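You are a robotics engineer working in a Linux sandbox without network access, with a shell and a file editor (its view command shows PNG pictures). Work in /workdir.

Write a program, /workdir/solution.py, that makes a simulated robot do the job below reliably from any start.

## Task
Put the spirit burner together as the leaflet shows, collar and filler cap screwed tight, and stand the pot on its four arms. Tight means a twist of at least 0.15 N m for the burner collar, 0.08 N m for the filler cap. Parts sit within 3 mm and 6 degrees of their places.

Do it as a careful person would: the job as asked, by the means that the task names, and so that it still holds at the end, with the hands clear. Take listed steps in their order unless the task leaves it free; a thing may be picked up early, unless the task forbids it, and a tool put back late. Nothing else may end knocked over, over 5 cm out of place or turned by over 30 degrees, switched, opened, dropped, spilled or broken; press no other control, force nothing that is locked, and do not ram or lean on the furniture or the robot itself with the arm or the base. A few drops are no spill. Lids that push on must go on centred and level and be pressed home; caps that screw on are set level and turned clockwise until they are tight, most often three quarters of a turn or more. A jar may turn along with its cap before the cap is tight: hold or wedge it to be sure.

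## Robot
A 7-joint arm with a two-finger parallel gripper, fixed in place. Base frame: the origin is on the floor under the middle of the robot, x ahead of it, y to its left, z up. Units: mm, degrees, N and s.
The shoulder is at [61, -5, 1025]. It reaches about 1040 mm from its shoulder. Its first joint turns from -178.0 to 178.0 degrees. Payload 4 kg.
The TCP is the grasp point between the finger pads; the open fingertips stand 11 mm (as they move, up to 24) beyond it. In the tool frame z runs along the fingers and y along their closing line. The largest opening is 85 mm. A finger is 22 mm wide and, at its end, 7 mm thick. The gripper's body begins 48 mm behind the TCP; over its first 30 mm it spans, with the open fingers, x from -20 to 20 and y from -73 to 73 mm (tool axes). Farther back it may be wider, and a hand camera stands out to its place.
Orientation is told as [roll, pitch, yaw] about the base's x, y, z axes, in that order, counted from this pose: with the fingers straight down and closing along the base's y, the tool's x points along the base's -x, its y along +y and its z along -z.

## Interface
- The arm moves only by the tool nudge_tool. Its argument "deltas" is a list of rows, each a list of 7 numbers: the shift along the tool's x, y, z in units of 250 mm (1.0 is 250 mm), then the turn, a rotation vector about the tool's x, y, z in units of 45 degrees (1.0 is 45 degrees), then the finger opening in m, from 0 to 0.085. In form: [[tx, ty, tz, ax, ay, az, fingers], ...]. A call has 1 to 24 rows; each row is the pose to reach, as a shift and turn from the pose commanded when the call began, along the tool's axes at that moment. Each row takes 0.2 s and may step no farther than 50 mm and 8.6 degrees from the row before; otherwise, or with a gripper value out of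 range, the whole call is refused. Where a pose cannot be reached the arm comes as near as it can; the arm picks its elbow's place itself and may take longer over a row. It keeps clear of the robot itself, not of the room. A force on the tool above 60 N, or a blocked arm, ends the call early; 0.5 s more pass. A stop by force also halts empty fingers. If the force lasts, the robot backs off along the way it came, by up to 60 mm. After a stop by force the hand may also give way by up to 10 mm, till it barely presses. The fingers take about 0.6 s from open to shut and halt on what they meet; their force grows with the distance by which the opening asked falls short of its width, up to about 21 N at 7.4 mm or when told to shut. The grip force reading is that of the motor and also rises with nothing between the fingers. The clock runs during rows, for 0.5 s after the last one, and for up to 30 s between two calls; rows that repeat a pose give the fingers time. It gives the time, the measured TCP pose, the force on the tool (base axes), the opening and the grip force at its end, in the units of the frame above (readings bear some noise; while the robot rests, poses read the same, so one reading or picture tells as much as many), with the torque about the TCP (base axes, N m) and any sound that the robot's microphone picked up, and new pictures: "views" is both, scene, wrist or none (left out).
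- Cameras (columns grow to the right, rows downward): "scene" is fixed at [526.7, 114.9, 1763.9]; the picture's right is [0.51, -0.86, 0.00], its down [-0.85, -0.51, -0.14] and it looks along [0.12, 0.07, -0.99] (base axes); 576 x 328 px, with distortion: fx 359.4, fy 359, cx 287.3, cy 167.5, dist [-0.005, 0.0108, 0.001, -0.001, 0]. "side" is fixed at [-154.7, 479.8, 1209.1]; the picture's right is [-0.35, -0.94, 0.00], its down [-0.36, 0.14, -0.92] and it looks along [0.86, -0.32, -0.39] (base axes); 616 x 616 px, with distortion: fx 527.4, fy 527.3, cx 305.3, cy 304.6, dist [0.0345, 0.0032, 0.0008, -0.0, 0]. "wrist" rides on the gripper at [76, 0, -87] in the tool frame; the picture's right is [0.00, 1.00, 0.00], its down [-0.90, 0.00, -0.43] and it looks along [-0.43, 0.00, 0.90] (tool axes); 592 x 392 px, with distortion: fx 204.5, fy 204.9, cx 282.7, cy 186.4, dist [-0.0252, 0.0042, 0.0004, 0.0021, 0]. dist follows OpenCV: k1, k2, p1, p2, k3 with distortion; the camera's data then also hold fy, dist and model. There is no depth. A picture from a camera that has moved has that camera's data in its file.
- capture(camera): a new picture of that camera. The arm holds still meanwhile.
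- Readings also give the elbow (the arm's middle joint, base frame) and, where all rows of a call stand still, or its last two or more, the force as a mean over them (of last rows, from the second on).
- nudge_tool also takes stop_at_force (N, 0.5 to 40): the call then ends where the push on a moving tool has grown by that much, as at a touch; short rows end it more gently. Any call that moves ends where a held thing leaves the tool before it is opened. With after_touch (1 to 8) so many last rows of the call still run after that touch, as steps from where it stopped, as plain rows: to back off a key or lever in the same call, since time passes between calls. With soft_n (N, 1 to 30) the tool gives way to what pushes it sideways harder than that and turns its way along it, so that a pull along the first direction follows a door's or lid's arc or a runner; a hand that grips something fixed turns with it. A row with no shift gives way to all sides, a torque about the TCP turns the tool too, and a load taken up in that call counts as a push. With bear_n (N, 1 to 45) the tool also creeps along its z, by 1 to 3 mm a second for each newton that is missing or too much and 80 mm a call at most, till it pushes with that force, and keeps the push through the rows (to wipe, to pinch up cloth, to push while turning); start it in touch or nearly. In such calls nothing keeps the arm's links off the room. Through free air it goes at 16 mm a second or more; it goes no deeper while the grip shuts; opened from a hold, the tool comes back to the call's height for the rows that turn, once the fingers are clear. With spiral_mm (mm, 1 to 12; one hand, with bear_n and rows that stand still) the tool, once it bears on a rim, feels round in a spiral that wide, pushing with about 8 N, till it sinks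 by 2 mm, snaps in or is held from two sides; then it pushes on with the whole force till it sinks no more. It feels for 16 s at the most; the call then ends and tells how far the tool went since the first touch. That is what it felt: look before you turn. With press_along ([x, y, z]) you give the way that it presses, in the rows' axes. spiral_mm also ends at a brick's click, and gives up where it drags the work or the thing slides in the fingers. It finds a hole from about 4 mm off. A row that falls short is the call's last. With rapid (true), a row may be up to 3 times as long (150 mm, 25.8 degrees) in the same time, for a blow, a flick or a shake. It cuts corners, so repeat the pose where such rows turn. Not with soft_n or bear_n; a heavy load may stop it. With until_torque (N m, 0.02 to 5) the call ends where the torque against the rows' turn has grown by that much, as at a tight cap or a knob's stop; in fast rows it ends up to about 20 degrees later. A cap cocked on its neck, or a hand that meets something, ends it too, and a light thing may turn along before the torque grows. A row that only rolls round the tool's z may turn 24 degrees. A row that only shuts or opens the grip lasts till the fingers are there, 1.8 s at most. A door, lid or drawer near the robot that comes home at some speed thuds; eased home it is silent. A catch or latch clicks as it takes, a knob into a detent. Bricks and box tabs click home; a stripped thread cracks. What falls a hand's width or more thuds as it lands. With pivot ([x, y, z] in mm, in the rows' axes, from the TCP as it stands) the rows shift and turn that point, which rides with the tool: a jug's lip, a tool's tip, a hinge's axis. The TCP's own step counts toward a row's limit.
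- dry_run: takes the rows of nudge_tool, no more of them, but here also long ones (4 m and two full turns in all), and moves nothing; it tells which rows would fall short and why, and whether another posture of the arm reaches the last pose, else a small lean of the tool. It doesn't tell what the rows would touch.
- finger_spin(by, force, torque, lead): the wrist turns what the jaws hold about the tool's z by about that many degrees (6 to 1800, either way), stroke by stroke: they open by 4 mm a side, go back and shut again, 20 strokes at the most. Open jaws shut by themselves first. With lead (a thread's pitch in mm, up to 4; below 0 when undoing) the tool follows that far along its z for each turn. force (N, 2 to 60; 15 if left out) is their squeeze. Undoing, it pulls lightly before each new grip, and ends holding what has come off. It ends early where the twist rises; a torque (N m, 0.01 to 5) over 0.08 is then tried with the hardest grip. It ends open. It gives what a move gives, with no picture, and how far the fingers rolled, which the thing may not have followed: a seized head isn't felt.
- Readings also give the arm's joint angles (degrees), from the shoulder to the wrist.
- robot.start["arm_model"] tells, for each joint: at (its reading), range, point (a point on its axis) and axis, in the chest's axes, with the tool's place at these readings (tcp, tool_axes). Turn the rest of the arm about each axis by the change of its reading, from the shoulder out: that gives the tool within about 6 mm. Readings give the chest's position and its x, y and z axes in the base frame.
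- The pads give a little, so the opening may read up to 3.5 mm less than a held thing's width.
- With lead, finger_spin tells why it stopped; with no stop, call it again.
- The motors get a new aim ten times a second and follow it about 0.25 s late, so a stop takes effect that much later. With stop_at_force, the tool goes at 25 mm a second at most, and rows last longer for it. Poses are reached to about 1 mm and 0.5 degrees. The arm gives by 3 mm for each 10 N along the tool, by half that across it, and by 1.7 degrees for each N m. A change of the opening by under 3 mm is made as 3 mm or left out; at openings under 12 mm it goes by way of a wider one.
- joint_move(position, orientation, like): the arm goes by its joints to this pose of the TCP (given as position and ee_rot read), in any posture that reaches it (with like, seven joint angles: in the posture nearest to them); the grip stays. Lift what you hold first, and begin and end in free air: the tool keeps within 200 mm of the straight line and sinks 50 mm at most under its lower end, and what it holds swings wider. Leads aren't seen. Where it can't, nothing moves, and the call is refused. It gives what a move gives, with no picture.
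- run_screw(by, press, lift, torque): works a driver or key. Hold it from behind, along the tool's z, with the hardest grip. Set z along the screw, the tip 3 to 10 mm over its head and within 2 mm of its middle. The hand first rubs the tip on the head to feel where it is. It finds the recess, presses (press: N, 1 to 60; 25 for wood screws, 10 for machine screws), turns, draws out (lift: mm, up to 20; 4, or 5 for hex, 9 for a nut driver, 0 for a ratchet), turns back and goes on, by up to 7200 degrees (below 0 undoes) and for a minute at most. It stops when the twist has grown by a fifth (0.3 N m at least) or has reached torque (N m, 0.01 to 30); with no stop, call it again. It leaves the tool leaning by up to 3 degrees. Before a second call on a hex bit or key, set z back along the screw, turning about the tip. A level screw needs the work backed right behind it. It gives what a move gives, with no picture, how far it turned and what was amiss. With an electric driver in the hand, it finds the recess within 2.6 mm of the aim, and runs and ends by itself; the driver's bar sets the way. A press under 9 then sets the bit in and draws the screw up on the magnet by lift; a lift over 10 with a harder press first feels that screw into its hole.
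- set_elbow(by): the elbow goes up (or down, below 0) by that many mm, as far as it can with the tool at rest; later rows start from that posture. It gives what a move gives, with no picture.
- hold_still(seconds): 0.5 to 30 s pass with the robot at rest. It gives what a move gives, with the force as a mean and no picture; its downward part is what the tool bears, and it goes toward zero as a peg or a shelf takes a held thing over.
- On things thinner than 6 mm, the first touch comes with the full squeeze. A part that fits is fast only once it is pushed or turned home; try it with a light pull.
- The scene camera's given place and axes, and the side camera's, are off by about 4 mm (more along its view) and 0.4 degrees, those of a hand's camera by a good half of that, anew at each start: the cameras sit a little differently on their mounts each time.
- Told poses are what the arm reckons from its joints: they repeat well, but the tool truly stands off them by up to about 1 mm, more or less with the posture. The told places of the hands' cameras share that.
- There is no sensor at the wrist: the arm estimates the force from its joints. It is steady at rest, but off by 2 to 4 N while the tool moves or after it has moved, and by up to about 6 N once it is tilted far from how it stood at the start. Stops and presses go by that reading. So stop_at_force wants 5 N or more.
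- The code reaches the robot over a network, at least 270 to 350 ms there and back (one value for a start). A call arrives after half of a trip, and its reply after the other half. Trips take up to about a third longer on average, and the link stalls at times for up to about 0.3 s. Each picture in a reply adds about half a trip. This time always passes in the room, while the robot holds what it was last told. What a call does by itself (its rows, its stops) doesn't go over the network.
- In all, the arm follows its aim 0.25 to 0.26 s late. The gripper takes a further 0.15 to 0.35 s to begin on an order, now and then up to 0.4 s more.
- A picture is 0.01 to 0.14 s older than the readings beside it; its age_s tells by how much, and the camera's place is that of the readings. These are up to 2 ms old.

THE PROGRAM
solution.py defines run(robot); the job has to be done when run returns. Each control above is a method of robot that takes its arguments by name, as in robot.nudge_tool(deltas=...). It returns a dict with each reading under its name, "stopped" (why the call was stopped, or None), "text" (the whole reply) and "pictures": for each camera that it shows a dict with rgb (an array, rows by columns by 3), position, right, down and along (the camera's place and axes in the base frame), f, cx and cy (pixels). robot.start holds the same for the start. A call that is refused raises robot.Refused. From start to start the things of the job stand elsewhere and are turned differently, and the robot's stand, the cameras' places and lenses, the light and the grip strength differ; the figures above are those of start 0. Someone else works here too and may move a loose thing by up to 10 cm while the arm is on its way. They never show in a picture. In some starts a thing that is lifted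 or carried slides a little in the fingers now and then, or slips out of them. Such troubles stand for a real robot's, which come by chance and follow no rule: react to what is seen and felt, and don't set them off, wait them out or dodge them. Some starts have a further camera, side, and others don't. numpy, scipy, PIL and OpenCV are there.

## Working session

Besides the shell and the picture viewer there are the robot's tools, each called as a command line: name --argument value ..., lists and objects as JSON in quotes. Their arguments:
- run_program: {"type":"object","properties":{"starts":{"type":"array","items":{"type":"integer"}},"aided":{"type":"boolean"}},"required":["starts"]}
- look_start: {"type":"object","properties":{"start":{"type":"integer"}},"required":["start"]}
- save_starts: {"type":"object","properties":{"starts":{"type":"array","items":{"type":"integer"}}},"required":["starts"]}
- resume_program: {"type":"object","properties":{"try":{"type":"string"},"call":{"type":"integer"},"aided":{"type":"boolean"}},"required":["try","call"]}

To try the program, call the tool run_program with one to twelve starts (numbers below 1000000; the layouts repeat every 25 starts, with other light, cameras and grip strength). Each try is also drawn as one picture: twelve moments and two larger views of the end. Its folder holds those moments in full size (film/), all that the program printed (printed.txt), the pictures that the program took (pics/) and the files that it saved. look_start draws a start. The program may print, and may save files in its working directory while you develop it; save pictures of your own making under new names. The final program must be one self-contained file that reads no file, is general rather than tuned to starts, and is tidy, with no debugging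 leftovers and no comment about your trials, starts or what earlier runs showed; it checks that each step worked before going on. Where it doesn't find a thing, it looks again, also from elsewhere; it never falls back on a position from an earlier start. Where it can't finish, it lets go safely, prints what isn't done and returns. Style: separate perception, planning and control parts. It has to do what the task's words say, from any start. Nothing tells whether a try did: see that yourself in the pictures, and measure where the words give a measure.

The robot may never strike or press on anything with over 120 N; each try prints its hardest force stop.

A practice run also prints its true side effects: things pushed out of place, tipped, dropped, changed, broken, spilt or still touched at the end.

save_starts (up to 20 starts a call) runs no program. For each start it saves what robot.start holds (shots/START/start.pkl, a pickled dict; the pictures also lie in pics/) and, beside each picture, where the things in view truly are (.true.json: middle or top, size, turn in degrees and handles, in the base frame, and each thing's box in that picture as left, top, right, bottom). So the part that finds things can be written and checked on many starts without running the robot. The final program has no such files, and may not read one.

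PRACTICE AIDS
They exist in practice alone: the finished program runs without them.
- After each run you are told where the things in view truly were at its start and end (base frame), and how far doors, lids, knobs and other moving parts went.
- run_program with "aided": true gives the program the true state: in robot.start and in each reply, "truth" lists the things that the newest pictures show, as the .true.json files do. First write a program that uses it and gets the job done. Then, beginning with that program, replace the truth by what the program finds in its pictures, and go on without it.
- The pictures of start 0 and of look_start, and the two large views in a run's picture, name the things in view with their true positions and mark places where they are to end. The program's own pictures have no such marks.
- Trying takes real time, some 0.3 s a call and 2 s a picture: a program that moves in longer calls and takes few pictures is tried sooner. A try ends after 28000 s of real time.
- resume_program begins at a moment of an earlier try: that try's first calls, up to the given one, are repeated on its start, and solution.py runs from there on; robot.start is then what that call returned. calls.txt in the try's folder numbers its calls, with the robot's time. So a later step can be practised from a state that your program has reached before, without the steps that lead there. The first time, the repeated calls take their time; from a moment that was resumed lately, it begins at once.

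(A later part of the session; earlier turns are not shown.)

```bash
cd /workdir && cat src/3_views.py src/4_finding.py
```

```text
# ======================================================================================
# Perception: pictures, and fitting shapes to their edges
# ======================================================================================

BOARD_GREY = 128
FIXED = 1e-3
SLIDING = (20, 20, FIXED, FIXED, FIXED, FIXED)
STANDING = (20, 20, FIXED, FIXED, FIXED, 20)
LEVEL = (20, 20, 20, FIXED, FIXED, 20)
STOWED = (3, 3, 0.3, 1.5, 1.5, 1.5)
FREE = (20, 20, 20, 30, 30, 30)


class Mount:
    """Where the hand's camera sits on the tool, and the gains that make the board read a mid grey."""

    def __init__(self):
        self.pose = CAMERA_MOUNT
        self.gains = np.ones(3)


class View:
    """A picture with its camera: a fixed one, or the hand's if the tool's pose is given."""

    def __init__(self, picture, mount=None, tool=None, opening=None):
        self.rgb = np.asarray(picture["rgb"])[..., :3]
        self.focal = np.array([picture["f"], picture.get("fy", picture["f"])])
        self.centre = np.array([picture["cx"], picture["cy"]])
        self.distortion = np.array(picture.get("dist", np.zeros(5)), float)
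        self.tool, self.opening, self.mount = tool, opening, mount or Mount()
        if tool is None:
            axes = np.transpose([picture["right"], picture["down"], picture["along"]])
            self.mount.pose = Pose(picture["position"], Rotation.from_matrix(axes).as_matrix())
        self.hand = [] if tool is None else [Body(fingers(round(opening)), tool)]

    @property
    def camera(self):
        return self.mount.pose if self.tool is None else self.tool @ self.mount.pose

    def raw(self):
        return self.rgb.astype(np.float32)

    def colours(self, pixels):
        """The balanced colours at an array of pixels."""
        grid = pixels.reshape(len(pixels), -1, 2).astype(np.float32)
        found = cv2.remap(self.raw, grid, None, cv2.INTER_CUBIC, borderMode=cv2.BORDER_REPLICATE)
        return found.reshape(*pixels.shape[:-1], 3) * self.mount.gains

    def likeness(self, colour, pixels):
        """How well the picture fits a colour at an array of pixels."""
        logs = np.log((np.maximum(self.colours(pixels), 0) + 8) / (BOARD_GREY + 8))
        return COLOURS[colour](logs[..., 0] - logs[..., 1], logs[..., 1] - logs[..., 2], logs.max(-1))

    def uncovered(self, bodies, pixels):
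        """1 at the pixels that are in the picture and show neither the hand nor one of the bodies, else 0."""
        mask = np.ones(self.rgb.shape[:2], np.uint8)
        for body in (*self.hand, *bodies):
            for solid in body.shape.solids:
                outline = cv2.convexHull(self.project((body.pose @ solid.pose).to_outer(solid.corners)).astype(np.int32))
                cv2.fillConvexPoly(mask, outline, 0)
        return cv2.remap(cv2.erode(mask, None), pixels.astype(np.float32), None, cv2.INTER_NEAREST)

    def project(self, points):
        seen = self.camera.to_inner(points)
        x, y = np.clip(seen[..., :2] / np.maximum(seen[..., 2:], 1e-3), -3, 3).T
        k1, k2, p1, p2, k3 = self.distortion
        r = x * x + y * y
        radial = 1 + r * (k1 + r * (k2 + r * k3))
        bent = np.array([x * radial + 2 * p1 * x * y + p2 * (r + 2 * x * x),
                         y * radial + 2 * p2 * x * y + p1 * (r + 2 * y * y)])
        return bent.T * self.focal + self.centre

    def rays(self, pixels):
        flat = ((np.asarray(pixels, float) - self.centre) / self.focal).reshape(-1, 1, 2)
        straight = cv2.undistortPoints(flat, np.eye(3), self.distortion)[:, 0]
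        return unit(np.c_[straight, np.ones(len(straight))]) @ self.camera.R.T

    def on_level(self, pixels, z):
        """Where the pixels' rays meet the level z."""
        eye, rays = self.camera.p, self.rays(pixels)
        return eye + rays * ((z - eye[2]) / np.minimum(rays[:, 2], -0.05))[:, None]

    def contains(self, pixels, margin=4):
        return ((pixels > margin) & (pixels < np.array(self.rgb.shape[1::-1]) - 1 - margin)).all(-1)

    def scale(self, point):
        """Pixels for each mm at a point."""
        return self.focal[0] / max(self.camera.to_inner(point)[2], 1)


@dataclass
class Edges:
    """A body's visible edges in a view: points in its own frame, their pixels and the ways across them."""
    points: np.ndarray
    pixels: np.ndarray
    normals: np.ndarray


def visible_edges(view, body, others=()):
    eye = view.camera.p
    points, tangents = body.shape.edges(body.pose.to_inner(eye))
    places = body.pose.to_outer(points)
    seen = view.contains(view.project(places))
    for blocker in (body, *view.hand, *others):
        seen[seen] = ~blocker.hides(eye, places[seen])
    pixels = view.project(places[seen])
    ways = unit(view.project(places[seen] + 0.1 * tangents[seen] @ body.pose.R.T) - pixels)
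    return Edges(points[seen], pixels, np.c_[ways[:, 1], -ways[:, 0]])


def nearest_steps(view, edges, reach):
    """The offsets in pixels to the likeliest colour step across each edge point, and how clear that step is."""
    if not len(edges.pixels):
        return np.zeros(0), np.zeros(0)
    offsets = np.arange(-reach - 1.25, reach + 1.3, 0.5)
    across = edges.pixels[:, None] + offsets[:, None] * edges.normals[:, None]
    ways = edges.normals[:, None, ::-1] * (-1, 1)
    colours = sum(view.colours(across + k * ways) for k in (-1, 0, 1)) / 3
    steps = norm(colours[:, 3:] + colours[:, 2:-1] - colours[:, 1:-2] - colours[:, :-3]) / 2
    offsets = (offsets[3:] + offsets[:-3])[1:-1] / 2
    before, here, after = steps[:, :-2], steps[:, 1:-1], steps[:, 2:]
    likelihood = ((here >= before) & (here > after)) * np.sqrt(here) * np.exp(-(offsets / reach) ** 2 / 0.72)
    best = np.arange(len(steps)), likelihood.argmax(1)
    fraction = (before - after)[best] / np.minimum((before - 2 * here + after)[best], -1e-6)
    return offsets[best[1]] + np.clip(fraction, -1, 1) / 4, (likelihood[best] > 0) * np.clip((here[best] - 4) / 16, 0, 1)


def edge_equations(view, body, edges, targets):
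    """The misses in pixels, and how they change with the body's pose and with the camera's mount."""
    places, camera = body.pose.to_outer(edges.points), view.camera
    seen = camera.to_inner(places)
    sideways = edges.normals * view.focal / seen[:, 2:]
    pull = np.c_[sideways, -(sideways * seen[:, :2]).sum(1) / seen[:, 2]] @ camera.R.T
    by_body = np.c_[pull, np.radians(np.cross(places - body.middle, pull))]
    tool = np.eye(3) if view.tool is None else view.tool.R
    by_mount = -np.c_[pull @ tool, np.radians(np.cross(places - camera.p, pull)) @ tool]
    return ((view.project(places) - targets) * edges.normals).sum(1), by_body, by_mount


def fit(body, views, slack, reaches=(5, 4, 3, 2, 2), others=(), axes=np.eye(3), mount=None):
    """Moves a body till its edges lie on those in the views.

    slack tells how far it may well shift along and turn about the axes. With a mount, that is fitted too, and the
    finger pads, whose place on the tool is known, help with it.
    """
    frame = np.kron(np.eye(2), axes)
    stiffness = np.diag(np.r_[slack, [3 if mount else FIXED] * 3, [0.3 if mount else FIXED] * 3] ** -2.0)
    moved = np.zeros(12)
    sightings = [(view, body) for view in views]
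    if mount:
        sightings += [(view, Body(Shape(*pads(view.opening)), view.tool)) for view in views[-2:]]
    for reach in reaches:
        matches = []
        for view, seen in sightings:
            edges = visible_edges(view, seen, others)
            offsets, weights = nearest_steps(view, edges, reach)
            matches.append((view, seen, edges, edges.pixels + offsets[:, None] * edges.normals, weights))
        for _ in range(3):
            matrix, vector = stiffness.copy(), -stiffness @ moved
            for view, seen, edges, targets, weights in matches:
                misses, by_body, by_mount = edge_equations(view, seen, edges, targets)
                slopes = np.c_[by_body @ frame * (seen is body), by_mount]
                weighted = slopes.T * weights / (1 + (misses / max(0.4, reach / 4)) ** 2)
                matrix += weighted @ slopes
                vector -= weighted @ misses
            step = np.linalg.solve(matrix, vector)
            moved += step
            body.pose = body.pose.turned(axes @ step[3:6], body.middle).shifted(axes @ step[:3])
            if mount:
                mount.pose = mount.pose.turned(step[9:], mount.pose.p).shifted(step[6:9])
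    return body


def edges_shown(body, views, others=()):
    """For each visible edge point of a body, how well the views show it, from 0 to 1."""
    steps = [nearest_steps(view, visible_edges(view, body, others), 2) for view in views]
    return np.concatenate([weights * np.exp(-(offsets / 1.2) ** 2) for offsets, weights in steps])


def edge_support(body, views, others=()):
    """The share of a body's visible edges that the views show."""
    shown = edges_shown(body, views, others)
    return shown.sum() / max(len(shown), 30)


# ======================================================================================
# Perception: finding things
# ======================================================================================


class Bench:
    """What is known of the workplace: the board, the tank, the loose things and the parts on the tank."""

    def __init__(self):
        self.board = self.tank = None
        self.loose = {}
        self.stowed = set()
        self.seated = {}

    def things(self):
        return {**self.loose, **{part: Body(part.shape, self.tank.pose @ pose) for part, pose in self.seated.items()}}

    def bodies(self, without=None):
        return [self.tank, *[body for thing, body in self.things().items() if thing is not without]]

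    def alike(self, thing):
        """The other bodies that have this thing's colour."""
        found = [body for other, body in self.things().items() if other is not thing and other.colour == thing.colour]
        return found + [self.tank] * (thing.colour in ("brass", "wood", "copper"))

    def remoteness(self, part):
        return norm(self.tank.pose.to_outer(part.seat.p) - SHOULDER)

    @property
    def level(self):
        return self.board.pose.p[2]

    def beyond(self, points):
        """How far the points lie outside the board's edge."""
        return (np.abs(self.board.pose.to_inner(points)[..., :2]) - BOARD_HALF).max(-1)

    def ground(self, points, margin=0):
        return self.level - BOARD_THICKNESS * (self.beyond(points) > margin)


def grid(half_x, half_y, cell):
    """Points of the plane z = 0, in rows along x."""
    x, y = np.meshgrid(*[np.arange(-(half // cell), half // cell + 1) * cell for half in (half_x, half_y)])
    return np.dstack([x, y, 0 * x])


def overhead(views, colour, points, covers=()):
    """How well a grid of points fits a colour: the mean of the views, where near ones count most."""
    total, weight = 0, 1e-12
    for view in views:
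        pixels = view.project(points)
        nearness = view.uncovered((), pixels) / norm(points - view.camera.p) ** 4
        total = total + nearness * view.likeness(colour, pixels) * view.uncovered(covers, pixels)
        weight = weight + nearness
    return (total / weight).astype(np.float32)


def ring_round(centre):
    """Points on the board just outside the tank."""
    return centre + (TANK_RADIUS + 14) * np.array([[direction(angle) for angle in range(0, 360, 4)]])


def spot_tank(view):
    """The tank's rough place: a round brass patch on plain grey, as far off as its size tells."""
    pixels = np.dstack(np.meshgrid(*map(np.arange, view.rgb.shape[1::-1])))
    brass = (view.likeness("brass", pixels) > 0.5).astype(np.uint8)
    brass = cv2.morphologyEx(cv2.morphologyEx(brass, cv2.MORPH_CLOSE, None), cv2.MORPH_OPEN, None)
    eye, best, found = view.camera.p, 0.55, None
    for contour in cv2.findContours(brass, cv2.RETR_EXTERNAL, cv2.CHAIN_APPROX_NONE)[0]:
        if cv2.contourArea(contour) < 600 or not view.contains(contour, 1).all():
            continue
        outline = view.on_level(contour[:, 0], eye[2] - 100)[:, :2].astype(np.float32)
        centre, radius = cv2.minEnclosingCircle(outline)
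        roundness = cv2.contourArea(cv2.convexHull(outline)) / (np.pi * radius ** 2)
        place = eye + (np.r_[centre, eye[2] - 100] - eye) * TANK_RADIUS / radius - Z * 6
        disc = place + grid(55, 55, 4)
        ring = np.log(view.colours(view.project(ring_round(place)))[0].clip(0) + 8)
        cast = np.median(ring, axis=0)
        plain = np.mean(np.ptp(ring - cast, axis=1) < 0.15) * (np.ptp(cast) < 0.45)
        score = roundness ** 2 * np.sqrt(plain * view.likeness("brass", view.project(disc)).mean())
        if score > best:
            best, found = score, place
    return found


def balance(view, place):
    """Sets the camera's gains by the board round the tank."""
    view.mount.gains = view.mount.gains * BOARD_GREY / np.median(view.colours(view.project(ring_round(place)))[0], axis=0)


def find_tank(place, views, mount=None):
    """The tank near a place: first its round body, then its sockets, then the peg and the filler neck."""
    tank = Body(Shape(TANK.solids[0]), Pose(place))
    fit(tank, views, LEVEL if mount else SLIDING, (14, 12, 10, 8, 6, 5, 4), mount=mount)
    for yaws in (range(0, 90, 3), range(0, 360, 90)):
        tank = max((Body(TANK, upright(tank.pose.p, tank.pose.yaw + yaw)) for yaw in yaws),
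                   key=lambda body: edge_support(body, views))
        fit(tank, views, LEVEL if mount else STANDING, (8, 6, 5, 4, 3, 2, 2), mount=mount)
    return tank


def find_board(views, tank):
    """The grey rectangle that the tank stands on."""
    cell = 5
    points = tank.pose.p + grid(500, 500, cell)
    grey = overhead(views, "grey", points)
    window, best = grid(350, 350, cell), []
    for yaw in range(0, 180, 2):
        outside = (np.abs(upright(-Z, yaw).to_inner(window)[..., :2]) - BOARD_HALF).max(-1)
        kernel = np.select([outside < -25, outside < 0, outside < 25], [0.2, 1, -1]).astype(np.float32)
        scores = cv2.matchTemplate(grey - 0.5, kernel, cv2.TM_CCORR)
        _, score, _, (column, row) = cv2.minMaxLoc(scores)
        best.append((score, upright(points[row + len(window) // 2, column + len(window) // 2], yaw)))
    return fit(Body(BOARD, max(best, key=lambda entry: entry[0])[1]), views, STANDING, (8, 6, 4, 3), [tank])


def spots(thing, views, bench, count):
    """The places where the views show most of a thing's colour at its size, the likeliest first."""
    cell = 2
    points = bench.board.pose.to_outer(grid(*(BOARD_HALF + 90), cell))
    height = min(thing.shape.middle[2], 20)
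    points[..., 2] = bench.ground(points) + height
    likeness = overhead(views, thing.colour, points, bench.alike(thing))
    if thing.colour == "wood":
        likeness *= bench.beyond(points) < -3
    size = 0.45 * min(thing.shape.radius, 65) / cell
    response = cv2.GaussianBlur(likeness, (0, 0), size) - 2 * cv2.GaussianBlur(likeness, (0, 0), 3 * size)
    response *= np.interp(bench.beyond(points), (25, 90), (1, 0.3))
    peaks = (response == cv2.dilate(response, np.ones((9, 9)))) & (response > 0.01)
    return points[peaks][np.argsort(-response[peaks])[:count]]


class Patch:
    """A square of one view round a place, for laying a thing's outline over its colour."""

    HALF = 20

    def __init__(self, view, thing, place, shifts, covers):
        self.eye, self.blank = view.camera.p, thing.blank
        cell = thing.shape.radius / (self.HALF - 5)
        frame = Pose(place, turn(turn_between(Z, place - self.eye)))
        margin = int(norm(shifts).max() / cell) + 1
        points = frame.to_outer(grid(self.HALF + margin, self.HALF + margin, 1) * cell)
        pixels = view.project(points)
        self.known = view.uncovered(covers, pixels).astype(np.float32)
        self.likeness = (view.likeness(thing.colour, pixels) * self.known).astype(np.float32)
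        self.rays = unit(points[margin:-margin, margin:-margin] - self.eye)
        self.offsets = ((shifts @ frame.R)[None, :, :2] / cell + margin).astype(np.float32)

    def overlap(self, body):
        """For each shift of the body, what its outline shares with the colour, and what the two cover together."""
        sight = body.pose.to_inner(self.eye), self.rays.reshape(-1, 3) @ body.pose.R
        inside = body.shape.depth(*sight) < (self.blank.depth(*sight) if self.blank else np.inf)
        inside = inside.reshape(self.rays.shape[:2]).astype(np.float32)
        border = cv2.dilate(inside, None, iterations=5) - inside
        shared = cv2.matchTemplate(self.likeness, inside, cv2.TM_CCORR)
        seen = cv2.matchTemplate(0.2 + 0.8 * self.known, inside, cv2.TM_CCORR)
        joint = seen + cv2.matchTemplate(self.likeness, border, cv2.TM_CCORR)
        return np.array([cv2.remap(table, self.offsets, None, cv2.INTER_LINEAR)[0] for table in (shared, joint)])


def sketches(thing, place, views, bench):
    """The thing in each of its attitudes, shifted to where it best covers its colour, with that share; best first."""
    step = 1.2 + thing.shape.radius / 15
    shifts = np.array(list(itertools.product(range(-6, 7), repeat=3))) * step
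    patches = [Patch(view, thing, place, shifts, bench.alike(thing)) for view in views]
    found = []
    for attitude in thing.attitudes:
        body = Body(thing.shape, Pose(place - attitude @ thing.shape.heart, attitude))
        shared, joint = sum(patch.overlap(body) for patch in patches)
        sunk = bench.ground(place + shifts, -8) - body.corners[:, 2].min() - shifts[:, 2]
        shares = shared / joint - 0.03 * np.maximum(sunk - step, 0) - 0.002 * np.maximum(-sunk - BOARD_THICKNESS, 0)
        body.pose = body.pose.shifted(shifts[shares.argmax()])
        found.append((shares.max(), body))
    return sorted(found, key=lambda entry: -entry[0])


def recognise(thing, place, views, bench):
    """The thing near a place as it lies there, with how well its colour and its edges agree with the views."""
    others = [bench.board, *bench.bodies(thing)]
    ranked = sketches(thing, place, views, bench)
    finalists = ranked[:8] + [entry for entry in ranked[8:] if entry[1].pose.tilt % 180 < 1 and not thing.keyed]
    results = []
    for share, body in finalists:
        fit(body, views, LEVEL if thing in HOLDERS else FREE, (6, 4, 3, 2), others)
        results.append((share, body, edges_shown(body, views, others)))
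    count = max(len(shown) for _, _, shown in results) + 1
    share, body, _ = max(results, key=lambda entry: entry[0] + 2 * (entry[2] - 0.45).sum() / count)
    settle(thing, body, views, bench)
    return body, share, edge_support(body, views, others)


def settle(thing, body, views, bench):
    """Refines a body's pose. One that is nearly level and nearly on the ground is taken to stand there."""
    others = [bench.board, *bench.bodies(thing)]
    fit(body, views, FREE, (3, 2, 2), others)
    if thing.reversible and body.pose.tilt > 90:
        body.pose = body.pose.turned(body.pose.R[:, 0] * 180, body.middle)
    if not thing.keyed:
        body.pose = Pose(body.pose.p, turn(Z * bearing(body.pose.axis)) @ turn(Y * body.pose.tilt))
    level = [axis for axis in (Z, -Z) if angle_between(body.pose.axis, axis) < 10]
    if level:
        standing = Body(body.shape, body.pose.turned(turn_between(body.pose.axis, level[0]), body.middle))
        floating = standing.corners[:, 2].min() - bench.ground(body.middle)
        if abs(floating) < 4:
            body.pose = standing.pose.shifted(-Z * floating)
            fit(body, views, STANDING if thing.keyed else SLIDING, (3, 2, 2), others)


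def nearest_views(views, place, count=4):
    """The views that show a place from nearest."""
    seeing = [view for view in views if view.uncovered((), view.project(place + grid(20, 20, 20))).all()]
    return sorted(seeing, key=lambda view: norm(view.camera.p - place))[:count]


def search(thing, views, bench, rejected=()):
    """The body that is likeliest to be this thing anywhere on or by the board, or None."""
    best, found = 0.6, None
    for place in spots(thing, views, bench, 6):
        near = nearest_views(views, place)
        if len(near) < 2:
            continue
        body, share, support = recognise(thing, place, near, bench)
        doubts = sum(norm(body.middle - other) < 20 for other in rejected)
        score = share + support - max(0, bench.beyond(body.middle) - 30) / 200 - 0.2 * doubts
        if score > best and not any(other.gap(body.middle[None], 0) < -2 for other in bench.bodies(thing)):
            best, found = score, body
        if best > 1.3:
            break
    return found


def occupant(part, holder, slot, views, bench):
    """The part as it stands in a holder's slot, or None if the slot is empty."""
    near = nearest_views(views, holder.pose.to_outer(slot[0].p), 5)
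    others = bench.bodies(part)
    bodies = [fit(Body(part.shape, holder.pose @ pose), near, STOWED, (3, 2, 2), others) for pose in slot]
    body = max(bodies, key=lambda body: edge_support(body, near, others))
    return body if near and edge_support(body, near, others) > 0.3 else None


def take_stock(views, bench, rejected):
    """Finds the holders and all parts that are not yet on the tank."""
    bench.loose, bench.stowed = {}, set()
    for thing, (parts, slots) in HOLDERS.items():
        holder = search(thing, views, bench)
        if holder is None:
            continue
        bench.loose[thing] = holder
        # The nearest part goes to the farthest seat, which leaves the arm most freedom.
        wanted = sorted((part for part in parts if part not in bench.seated), key=bench.remoteness, reverse=True)
        for slot in sorted(slots, key=lambda slot: norm(holder.pose.to_outer(slot[0].p) - SHOULDER)):
            body = occupant(wanted[0], holder, slot, views, bench) if wanted else None
            if body is not None:
                bench.stowed.add(wanted[0])
                bench.loose[wanted.pop(0)] = body
    for part in sorted(PARTS, key=lambda part: (part is TUBE or part in ARMS, -part.shape.radius)):
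        if part not in bench.seated and part not in bench.loose:
            body = search(part, views, bench, rejected[part])
            if body is not None:
                bench.loose[part] = body


def in_hand(grip, view):
    """A gripped part's pose in the tool's frame as one view shows it, and how well it shows."""
    body = fit(Body(grip.part.shape, view.tool @ grip.held), [view], (3, 0.5, 3, 1, 5, FIXED), axes=view.tool.R)
    return view.tool.inverse() @ body.pose, edge_support(body, [view])
```

```bash
cd /workdir && cat dev/hooks.py dev/build.sh dev/s.sh dev/ed.py dev/lib.py tmp/u15.py; ls; ls dev; ls 017* runs 2>/dev/null | head -20
```

```text
# ---- dev hooks
import pickle as _pk, time as _time
LOG=[]; TAG=['']; TRUTH={}
_f=open('log.txt','a'); _t0=_time.time()
np.set_printoptions(precision=2,suppress=True,linewidth=200)
def print(*a): _f.write(' '.join(f'{x:.2f}' if isinstance(x,float) else str(x) for x in a)+'\n'); _f.flush()
_known=('time_s','position','ee_rot','ft_force','mean force','moment','gripper_width','grip_force','joint angles','elbow',"joints allow a turn about the tool's z of",'chest position','chest axes')
class Spy:
    def __init__(s,r): s._r=r; s.start=r.start; s.Refused=r.Refused; s.n=0; s.last=r.start; s.note('start',r.start,{})
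    def note(s,name,r,k):
        if 'position' in r: s.last=r
        for t in r.get('truth') or []:
            if t['name']!='pot arm' and 'tilt' in t: TRUTH[t['name']]=t
        arms=[t for t in r.get('truth') or [] if t['name']=='pot arm']
        if arms: TRUTH['arms']=arms
        if r.get('pictures'): LOG.append((TAG[0],dict(s.last,pictures=r['pictures'],truth=r.get('truth'),n=s.n)))
        if 'position' in r:
            o={a:b for a,b in k.items() if a not in('deltas','views')}
            print(f"  #{s.n} {r['time_s']:.0f}s",name[:5],len(k.get('deltas',[])),o or '',r['position'],r['ee_rot'],'F',r.get('mean force') or r['ft_force'],r['moment'],'w',r['gripper_width'],r['grip_force'],np.round(r['joint angles']).astype(int).tolist(),'STOP '+r['stopped'] if r['stopped'] else '',f'pic{len(LOG)-1}' if r.get('pictures') else '',*[l for l in r['text'].split('\n') if l.split(':')[0] not in _known and l not in('done','')and l!=r['stopped']])
        else: print(f'  #{s.n}',name,f'pic{len(LOG)-1}' if r.get('pictures') else r['text'][:300])
    def __getattr__(s,name):
        def f(**k):
            r=getattr(s._r,name)(**k); s.n+=1; s.note(name,r,k); return r
        return f
def dev_truth(part,body):
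    ts=TRUTH.get('arms',[]) if part in ARMS else [TRUTH[k] for k in [{'pot':'one cup pot'}.get(part.name,part.name)] if k in TRUTH]
    return min(ts,key=lambda t:norm(body.middle-t['centre'])) if ts else None
def dev_err(part,body):
    t=dev_truth(part,body)
    return f"at {body.middle.round(1)} tilt {body.pose.tilt:.0f}" if t is None else f"err {(body.middle-t['centre']).round(1)} tilt {body.pose.tilt:.0f}/{t['tilt']}"+(' !!!' if norm(body.middle-t['centre'])>6 else '')
def dev_stock(job):
    print('   stock:',' | '.join(th.name.split()[-1]+' '+dev_err(th,b) for th,b in job.bench.loose.items() if '!' in dev_err(th,b) or not TRUTH),'MISSING',[p.name for p in PARTS if p not in job.bench.loose and p not in job.bench.seated])
def dev_found(job,part,body,share,support): print('   FOUND',part.name,dev_err(part,body),float(share),float(support))
def dev_hand(job):
    b=Body(job.grip.part.shape,job.arm.tool@job.grip.held)
    if TRUTH: print('   hand truth',dev_err(job.grip.part,b))
_run=run
def run(robot):
    try: _run(Spy(robot))
    except Exception:
        import traceback; print(traceback.format_exc()); raise
    finally: print('real',round(_time.time()-_t0)); _pk.dump(LOG,open('log.pkl','wb'))
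#!/bin/bash
cd /workdir; cat src/*.py $@ dev/hooks.py > solution.py; python3 -m py_compile solution.py
#!/bin/bash
# usage: s.sh RUN 'from-pattern' nlines  (summary without calls)
grep -v '^  #' /workdir/runs/$1/log.txt | sed -n "/$2/,\$p" | head -${3:-60} | sed 's/  */ /g; s/\[ /[/g; s/ \]/]/g; s/\b0\././g' | tr '\n' ';' | sed 's/;=====/\n==/g' | cut -c1-${4:-1500}; echo
def sub(p,*pairs):
    p='/workdir/src/'+[f for f in __import__('os').listdir('/workdir/src') if f.startswith(str(p))][0]
    s=open(p).read()
    for a,b in zip(pairs[::2],pairs[1::2]):
        assert s.count(a)==1,(p,a,s.count(a)); s=s.replace(a,b)
    open(p,'w').write(s)
def span(p,a,b,new):
    p='/workdir/src/'+[f for f in __import__('os').listdir('/workdir/src') if f.startswith(str(p))][0]
    s=open(p).read(); i=s.index(a); j=s.index(b,i+1) if b else len(s); open(p,'w').write(s[:i]+new+s[j:])
import glob,pickle,sys,os,time
_src=''.join(l for f in sorted(glob.glob('/workdir/src/*.py')) for l in open(f) if not l.rstrip().endswith('# dev'))
open(f'/workdir/tmp/built{os.getpid()}.tmp','w').write(_src); os.replace(f'/workdir/tmp/built{os.getpid()}.tmp','/workdir/tmp/built.py')
sys.path.insert(0,'/workdir/tmp')
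from built import *
import built
from mont import mont,gam
np.set_printoptions(precision=2,suppress=True,linewidth=170)
R0=np.diag([-1.,1.,-1.])
def tool_of(r): return Pose(r['position'],Rotation.from_euler('xyz',r['ee_rot'],degrees=True).as_matrix()@R0)
def views_of(run,mount=None):
    mount=mount or Mount(); out=[]
    for tag,r in pickle.load(open(f'/workdir/runs/{run}/log.pkl','rb')):
        if 'wrist' in r['pictures']:
            v=View(r['pictures']['wrist'],mount,tool_of(r),r['gripper_width']); v.tag=tag; v.r=r; out.append(v)
    return out
def show(v,bodies,half=None,size=320,centre=None,others=(),g=0.75):
    c=bodies[0].middle if centre is None else centre
    half=half or bodies[0].shape.radius*1.5; uv=v.project(c); k=size/2/(half*v.scale(c))
    M=np.array([[k,0,size/2-k*uv[0]],[0,k,size/2-k*uv[1]]])
    im=gam(cv2.warpAffine(np.ascontiguousarray(v.rgb[...,::-1]),M,(size,size),flags=cv2.INTER_CUBIC),g)
    for b in bodies:
        for u in visible_edges(v,b,others).pixels@M[:,:2].T+M[:,2]: cv2.circle(im,tuple(np.round(u*8).astype(int)),7,(255,40,0),-1,cv2.LINE_AA,3)
    return im
import sys; sys.path.insert(0,'/workdir/dev')
from lib import *
from tab import things
def bench_of(s):
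    T=things(s); g=lambda n:[t for t in T if t['name']==n]
    b=Bench(); t=g('spirit tank')[0]; b.tank=Body(TANK,upright((*t['centre'][:2],737),t['yaw']))
    w=g('wick tube')[0]['centre']; b.board=Body(BOARD,upright((w[0]+163,w[1]-28,737),-45))
    rack,blk=HOLDERS; b.loose[blk]=Body(WICK_BLOCK,upright((*w[:2],737),-45)); b.loose[TUBE]=Body(WICK,Pose((*w[:2],742)))
    b.loose[rack]=Body(RACK,upright((w[0]+223,w[1]-216,737),-45))
    slots=sorted([b.loose[rack].pose@sl[0] for sl in HOLDERS[rack][1]],key=lambda p:norm(p.p-SHOULDER))
    for a,p in zip(sorted(ARMS,key=b.remoteness,reverse=True),slots): b.loose[a]=Body(POT_ARM,p@Pose(R=turn(Y*1.0)))
    for p in PARTS:
        ts=g({'pot':'one cup pot'}.get(p.name,p.name))
        if ts and p is not TUBE:
            t=ts[0]
            if t['tilt']<3: b.loose[p]=Body(p.shape,upright((*t['centre'][:2],t['foot_top_z'][0]),t['yaw'])@Pose(-p.shape.middle*(1,1,0)))
    return b
if __name__=='__main__':
  for s in map(int,sys.argv[1:]):
    b=bench_of(s); pl=Planner(b); start=Pose((550,200,900),pointing_down(20)); out=[]; t0=time.time()
    for p in PARTS:
        if p in b.loose:
            g=pl.grip(start,p,b.loose[p])
            if g is None: out.append(p.name[-5:]+' NONE')
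            elif not g.direct: out.append(p.name[-5:]+' indirect')
            else:
                pick=b.loose[p].pose@g.held.inverse(); c,tool=pl.seating(pick,g); tool=b.tank.pose@tool; start=tool
                L=max(norm(to_wrist(pick.shifted(Z*LIFT))),norm(to_wrist(tool.shifted(Z*(p.entry+HOVER-p.seat.p[2])))))
                if L>724 or g.held.tilt<170 or c>1.5: out.append(f"{p.name[-5:]} p{180-g.held.tilt:.0f} L{L:.0f} c{c:.1f}")
            del b.loose[p]
        if p.torque:
            c,tool=pl.seating(start,central_grip(p))
            if c>1: out.append(f'{p.name[-5:]} screw {c:.1f}')
        b.seated[p]=p.seat
    print(s,round(norm((b.tank.pose.p-SHOULDER)[:2])),round(b.tank.pose.yaw),'|'.join(out),f'{time.time()-t0:.0f}s')
__pycache__
dev
pics
runs
shots
solution.py
src
start0
tmp
build.sh
e1.py
e2.py
e3.py
e4.py
e5.py
e6.py
e7.py
e8.py
ed.py
fit0.py
hooks.py
lg.sh
lg2.sh
lib.py
m2.py
m3.py
m4.py
m5.py
m6.py
meas.py
s.sh
x0.py
x1.py
runs:
002_start1
004_start1
005_start1
006_start0
007_start13
007_start2
007_start24
007_start5
008_start10
008_start14
008_start17
008_start18
008_start19
008_start20
008_start22
008_start23
008_start3
008_start4
008_start6
```

```bash
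cd /workdir; dev/s.sh 017_start0 'pot arm 1' 40 2500; grep -n 'pot arm 1' -A60 runs/017_start6/log.txt | grep -v '^--' | cut -c1-260 | sed -n 1,32p
```

```text
===== pot arm 1; FOUND pot arm 1 err [.4 .4 -.6] tilt 3/3 1.00 .82;pot arm 1: there is no room to grip it; FOUND pot arm 1 err [.3 .5 -.9] tilt 3/3 1.00 .80;pot arm 1: there is no room to grip it; FOUND pot arm 1 err [.6 .3 -.9] tilt 3/3 1.00 .81;pot arm 1: there is no room to grip it; FOUND pot arm 1 err [.6 .3 -.9] tilt 3/3 1.00 .82;pot arm 1: there is no room to grip it; FOUND pot arm 1 err [.5 . -1.] tilt 4/3 1.00 .80;pot arm 1: there is no room to grip it; FOUND pot arm 1 err [.5 .1 -.8] tilt 3/3 1.00 .81;pot arm 1: there is no room to grip it; FOUND pot arm 1 err [.4 .1 -.8] tilt 4/3 1.00 .82;pot arm 1: there is no room to grip it; FOUND pot arm 1 err [.6 . -.9] tilt 3/3 1.00 .81;pot arm 1: there is no room to grip it; FOUND pot arm 1 err [.6 -. -.9] tilt 4/3 1.00 .81;pot arm 1: there is no room to grip it;Stopped: the pot arm 1 could not be put in its place. Not done: pot arm 1, pot arm 2, pot arm 3, pot arm 4, pot;real 2829;

284:===== pot arm 1
285-  #182 640s nudge 5  [730.3, 7.5, 853.1] [-0.2, -0.1, -120.0] F [1.2, -1.4, -0.5] [0.18, 0.26, 0.06] w 85.30 0.00 [-6, 62, -20, 42, 18, 78, 52]  pic92
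286-  #183 644s nudge 16  [642.5, -13.7, 854.9] [-0.2, 0.1, 120.1] F [0.5, -2.1, -1.7] [0.2, 0.1, 0.11] w 85.30 0.00 [2, 46, 7, 72, -6, 62, -55]  pic93
287-  #184 646s nudge 4  [730.7, 37.2, 854.0] [-0.1, 0.1, 120.2] F [-1.2, -1.3, 0.0] [0.17, -0.08, 0.01] w 85.30 0.10 [5, 60, 7, 43, -6, 77, -60]  pic94
288:   FOUND pot arm 1 err [-0.4  0.5 -0.1] tilt 4/3 1.00 0.79
289-   grip True [ 0.  0. 77.] 180.00 4 18
290-  #185 650s nudge 13  [698.8, -39.7, 851.1] [0.2, 3.8, 44.8] F [0.6, -1.3, -1.2] [0.15, 0.18, 0.22] w 17.70 0.10 [5, 58, 21, 50, -15, 77, -125]  pic95
291-   still [-0.29 -0.28  0.  ] 0.91
292-  #186 652s nudge 8 {'stop_at_force': 8} [696.9, -40.4, 819.6] [0.2, 3.7, 44.9] F [1.3, -1.6, 0.0] [0.14, 0.44, 0.17] w 17.70 0.10 [5, 59, 20, 53, -15, 72, -124]  
293-  #187 654s nudge 3  [697.2, -40.7, 820.1] [0.2, 3.7, 44.9] F [1.32, -1.68, 0.18] [0.11, 0.42, 0.19] w 4.10 37.70 [5, 59, 20, 53, -15, 72, -124]  pic96
294-  #188 656s nudge 6  [697.0, -41.3, 859.8] [0.2, 3.7, 44.9] F [0.9, -0.3, -2.0] [0.04, 0.13, 0.08] w 4.10 37.70 [5, 57, 21, 50, -15, 77, -124]  pic97
295-   in hand [ 0.64  0.53 -0.2 ] [-0.54  0.6  -0.  ] 0.79 ref [-0.58 -0.73  0.74]
296-   hand truth err [0.2 0.  0. ] tilt 4/3
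297-  #189 661s nudge 18  [678.1, 201.4, 864.2] [0.0, -0.1, 179.8] F [-0.5, -0.4, -1.5] [0.0, 0.17, 0.06] w 4.10 37.90 [15, 56, -8, 50, 6, 74, -21]  pic98
298-   in hand [-2.34  0.56  1.49] [-0.56 -1.07 -0.02] 0.75 ref [-0.58 -0.73  0.74]
299-   hand truth err [0.1 0.5 0.7] tilt 0/1
300-   tank moved [-0.27  0.07  0.  ] 0.03 0.86
301-  #190 663s nudge 3  [678.4, 201.4, 854.0] [0.0, -0.1, 179.7] F [0.6, -0.6, -1.1] [-0.05, 0.18, 0.17] w 4.10 37.90 [15, 57, -8, 51, 6, 73, -21]  
302-  #191 668s nudge 24 {'stop_at_force': 7} [678.5, 201.1, 829.0] [0.0, 0.0, -179.8] F [-0.1, -1.7, -0.2] [0.13, 0.05, 0.16] w 4.10 37.60 [15, 58, -7, 53, 7, 70, -21] STOP stopped in row 22: the force on the tool changed by as much as was asked; the commande
303-   down at [47.3  46.86 15.1 ] 5.00
304-  #192 685s nudge 3 {'bear_n': 10, 'spiral_mm': 4, 'press_along': [-1.83544988192155e-20, -5.500168886398006e-19, 1.0]} [675.2, 192.2, 828.7] [-1.3, 1.1, 178.5] F [0.44, -2.02, 6.35] [0.61, -0.21, 0.06] w 4.10 38.00 [14, 56, -7, 57, 6, 66, -22]   the tool 
305-   spiral [51.14 40.52 14.83]
306:pot arm 1: it did not go down on its seat
307-  #193 687s nudge 5  [672.3, 185.1, 860.3] [0.0, 0.0, 178.5] F [-1.2, 0.1, -1.8] [-0.05, -0.11, 0.18] w 4.10 37.50 [14, 55, -7, 54, 6, 72, -21]  
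308-  #194 690s nudge 11  [487.0, 360.2, 843.9] [-0.1, 0.0, -149.9] F [-0.3, -1.9, -1.2] [0.31, 0.1, 0.08] w 4.10 38.00 [33, 46, -13, 78, 11, 58, -18]  pic99
309-   in hand [-0.9   0.58  0.76] [-0.71 -0.21 -0.01] 0.80 ref [-0.58 -0.73  0.74]
310-   hand truth err [-0.3  0.3  0.3] tilt 0/0
311-  #195 692s nudge 6 {'stop_at_force': 8} [487.5, 360.0, 819.1] [-0.1, -0.1, -149.9] F [0.5, -0.8, -0.6] [0.07, 0.21, 0.22] w 4.10 38.40 [33, 48, -13, 79, 12, 54, -18]  
312-  #196 694s nudge 7 {'stop_at_force': 7} [488.1, 360.4, 814.7] [-0.1, -0.1, -149.9] F [0.6, -1.7, 1.8] [0.13, 0.18, 0.17] w 4.10 37.70 [33, 48, -13, 79, 12, 54, -18]  
313-  #197 696s nudge 3  [488.0, 360.4, 813.6] [-0.1, 0.0, -149.9] F [1.11, -1.53, -0.27] [0.16, 0.21, 0.32] w 13.90 0.10 [33, 48, -13, 79, 12, 54, -18]  
314-  #198 698s nudge 5  [487.8, 360.5, 848.9] [-0.1, 0.0, -149.9] F [0.4, -1.3, -1.0] [0.18, 0.08, 0.32] w 13.90 0.10 [33, 45, -13, 78, 11, 58, -18]  
315-  #199 700s nudge 5  [491.8, 386.8, 849.0] [0.1, -0.1, -120.1] F [-1.3, -0.6, 0.1] [0.04, -0.09, 0.11] w 85.30 0.00 [32, 49, -20, 72, 17, 62, 6]  pic100
```

View /workdir/start0/pics/000_scene.png

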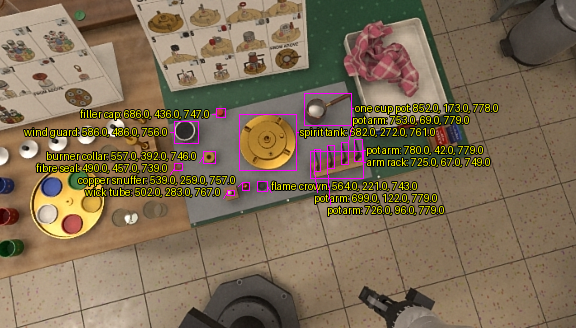

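```bash
cd /workdir && cat tmp/u1.py | head -30; grep -h -E '^   still|^=====' runs/017_start*/log.txt | sed 's/  */ /g' | awk '/=====/{printf "\n%s:",$3; next}{printf " %s", $NF}' | tr '\n' ' ' | cut -c1-1200; echo; grep -B6 -A3 'left the tool' runs/017_start18/log.txt | cut -c1-250 | head -24
```

```text
import sys; sys.path.insert(0,'/workdir/dev')
from lib import *
def calib(run):
    m=Mount(); vs=views_of(run,m); cal=[v for v in vs if v.tag in('cal','')]
    cal=cal[:[i for i,v in enumerate(vs) if v.tag=='survey'][0]][-(4 if run<'017' else 6):]
    place=spot_tank(cal[0]); balance(cal[0],place); tank=find_tank(place,cal,m)
    if run<'017':
        sv=[v for v in vs if v.tag=='survey'][:8]; sv=[v for v in sv if edge_support(tank,[v])>.3 and len(visible_edges(v,tank).pixels)>300]
        fit(tank,sv+cal,LEVEL,(4,3,2,2),mount=m)
    b=Bench(); b.tank=tank; b.board=find_board(cal,tank)
    return vs,b,m
def truth(vs,name):
    for v in vs:
        for t in v.r['truth'] or []:
            if t['name']==name and 'tilt' in t: return t
 tube: 0.78 seal: 0.94 collar: 0.83 crown: 0.89 cap: 0.86 0.93 guard: 0.81 snuffer: 0.83 arm: tube: 0.76 seal: 0.86 0.97 0.97 collar: 0.74 crown: 0.68 cap: 0.87 0.89 guard: 0.89 snuffer: 0.87 arm: 0.96 0.94 0.98 tube: 0.73 seal: 0.89 0.92 0.91 0.92 0.23 0.92 0.94 0.94 collar: 0.89 0.77 0.82 0.78 0.79 0.80 0.78 0.80 0.79 tube: 0.78 seal: 0.96 collar: 0.86 crown: 0.89 cap: 0.74 0.90 0.88 guard: 0.97 snuffer: 0.83 arm: 0.91 0.41 0.91 0.88

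   FOUND burner collar err [ 0.7 -0.7  0.2] tilt 0/0 0.85 0.81
   grip False [ 0.    0.   30.13] 180.00 31.50 45.50
  #132 420s nudge 3  [434.8, 412.7, 798.9] [-0.1, -0.1, 131.5] F [0.8, 0.2, -0.4] [0.09, -0.1, -0.02] w 46.00 0.10 [19, 65, -63, 80, 59, 71, -135]  pic84
   still [0.04 0.38 0.  ] 0.82
  #133 422s nudge 8 {'stop_at_force': 8} [434.4, 412.1, 766.9] [-0.1, -0.1, 131.5] F [-0.3, -0.6, 1.7] [0.05, -0.33, -0.03] w 46.00 0.10 [19, 68, -62, 81, 62, 68, -137]  
  #134 424s nudge 3  [434.5, 412.2, 767.4] [-0.1, -0.1, 131.5] F [-0.24, -0.74, 1.63] [0.05, -0.3, -0.02] w 31.50 41.00 [19, 68, -62, 81, 62, 68, -137]  pic85
  #135 426s nudge 6  [434.9, 412.6, 807.3] [-0.1, -0.1, 131.5] F [0.2, 1.2, 0.7] [-0.17, 0.0, -0.01] w 0.00 32.30 [18, 65, -64, 79, 59, 72, -135] STOP stopped in row 6: the held thing left the tool; the commanded pose is now the measured one pic86
burner collar: stopped in row 6: the held thing left the tool; the commanded pose is now the measured one
  #136 429s nudge 7  [434.9, 412.1, 867.6] [-0.1, -0.1, 131.5] F [0.5, 0.3, 1.5] [-0.09, -0.03, -0.05] w 0.00 32.30 [18, 60, -67, 76, 55, 78, -133]  
  #137 433s nudge 16  [776.8, 9.1, 949.3] [7.2, 2.8, -109.8] F [0.9, -0.7, 0.6] [0.11, -0.17, 0.0] w 85.30 0.10 [-10, 70, -83, 26, 77, 97, 54]  pic87
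  #138 436s nudge 5  [669.7, 115.5, 950.4] [0.3, 0.1, -110.1] F [0.6, -1.2, 2.0] [0.22, 0.01, 0.01] w 85.30 0.10 [-11, 67, -86, 50, 70, 101, 30]  pic88
```

```bash
cd /workdir && grep -h 'twist' runs/017_start*/log.txt | sed 's/.*STOP//' | sort | uniq -c | cut -c1-330; grep -h -m3 'finge' runs/017_start0/log.txt | cut -c1-420; grep -h SITS runs/017_start*/log.txt | sed 's/  */ /g' | sort | cut -c7-80
```

```text
      5  the twist at the wrist rose to the torque asked for  fingers rolled: 67.0 strokes: 3 stopped: the twist at the wrist rose to the torque asked for
      1  the twist at the wrist rose to the torque asked for  fingers rolled: 68.0 strokes: 3 stopped: the twist at the wrist rose to the torque asked for
  #56 166s finge 0 {'by': 100, 'lead': 1.5, 'torque': 0.24} [682.3, 271.9, 806.2] [0.1, -0.2, 105.1] F [-1.41, -0.48, 0.25] [-0.13, -0.32, -0.01] w 48.50 0.00 [28, 64, 14, 43, -14, 74, -92]   fingers rolled: 100.0 strokes: 2
  #58 177s finge 0 {'by': 100, 'lead': 1.5, 'torque': 0.24} [682.3, 271.9, 808.9] [0.2, 0.3, 105.1] F [-0.15, -0.61, -0.61] [-0.06, -0.03, -0.05] w 47.60 0.00 [28, 64, 15, 42, -14, 75, -93]   fingers rolled: 100.0 strokes: 2
  #60 189s finge 0 {'by': 100, 'lead': 1.5, 'torque': 0.24} [682.2, 272.4, 808.4] [0.1, -0.1, 104.9] F [-0.92, 0.58, 0.75] [-0.2, -0.08, -0.06] w 47.30 0.00 [28, 64, 15, 43, -14, 74, -93]   fingers rolled: 100.0 strokes: 2
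burner collar [-0.13 -0.08 -0.23] [-0.41 -0.15 0. ] 0.70
burner collar [-0.2 0.14 -0.43] [ 0.25 0.21 -0. ] 0.73
burner collar [0.07 0.08 0.11] [-0.42 -0.33 -0. ] 0.76
copper snuffer [ 0.22 -0.05 0.08] [0.83 0.43 0. ] 0.78
copper snuffer [ 0.66 -0.41 0.09] [-0.09 -0.31 -0. ] 0.79
copper snuffer [-0.62 0.56 -0.69] [0.4 0.17 0. ] 0.77
fibre seal [ 0.46 -0.25 -0.13] [ 0.65 -0.16 -0. ] 0.89
fibre seal [-0.24 0.04 0.24] [ 0.07 -0.81 0. ] 0.86
fibre seal [0.12 0.04 0.11] [ 0.25 0.39 -0. ] 0.87
fibre seal [0.39 0.32 0.23] [ 1.43 0.36 -0.01] 0.84
filler cap [ 0. -0.07 -0.17] [0.29 0.41 0. ] 0.84
filler cap [ 0.24 0.18 -0.2 ] [-0.01 -0.93 -0. ] 0.89
filler cap [ 0.28 0.22 -0.11] [ 0.51 -1.01 -0. ] 0.89
flame crown [-0.2 0.74 0.38] [-0.09 0.13 -0. ] 0.89
flame crown [-0.34 0.59 -0.02] [ 0.01 0.07 -0. ] 0.92
flame crown [0.37 0.48 0.11] [-0.1 -0.64 0. ] 0.87
wick tube [ 0.04 -0.82 0.52] [-1.19 0.05 -0.01] 0.75
wick tube [ 0.35 -2.96 -0.14] [-3.41 0.15 -0.08] 0.79
wick tube [ 1.52 1.75 -0.04] [ 1.61 -1.62 -0. ] 0.77
wick tube [1.7 0.35 0.13] [ 0.76 -1.87 -0.02] 0.82
wind guard [ 0.51 -0.15 0.49] [ 0.05 -0.19 0. ] 0.89
wind guard [-0.01 -0.6 -0.07] [ 0.04 0.41 -0. ] 0.91
wind guard [0.17 0.54 0.21] [-0.1 -0.16 -0. ] 0.86
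```

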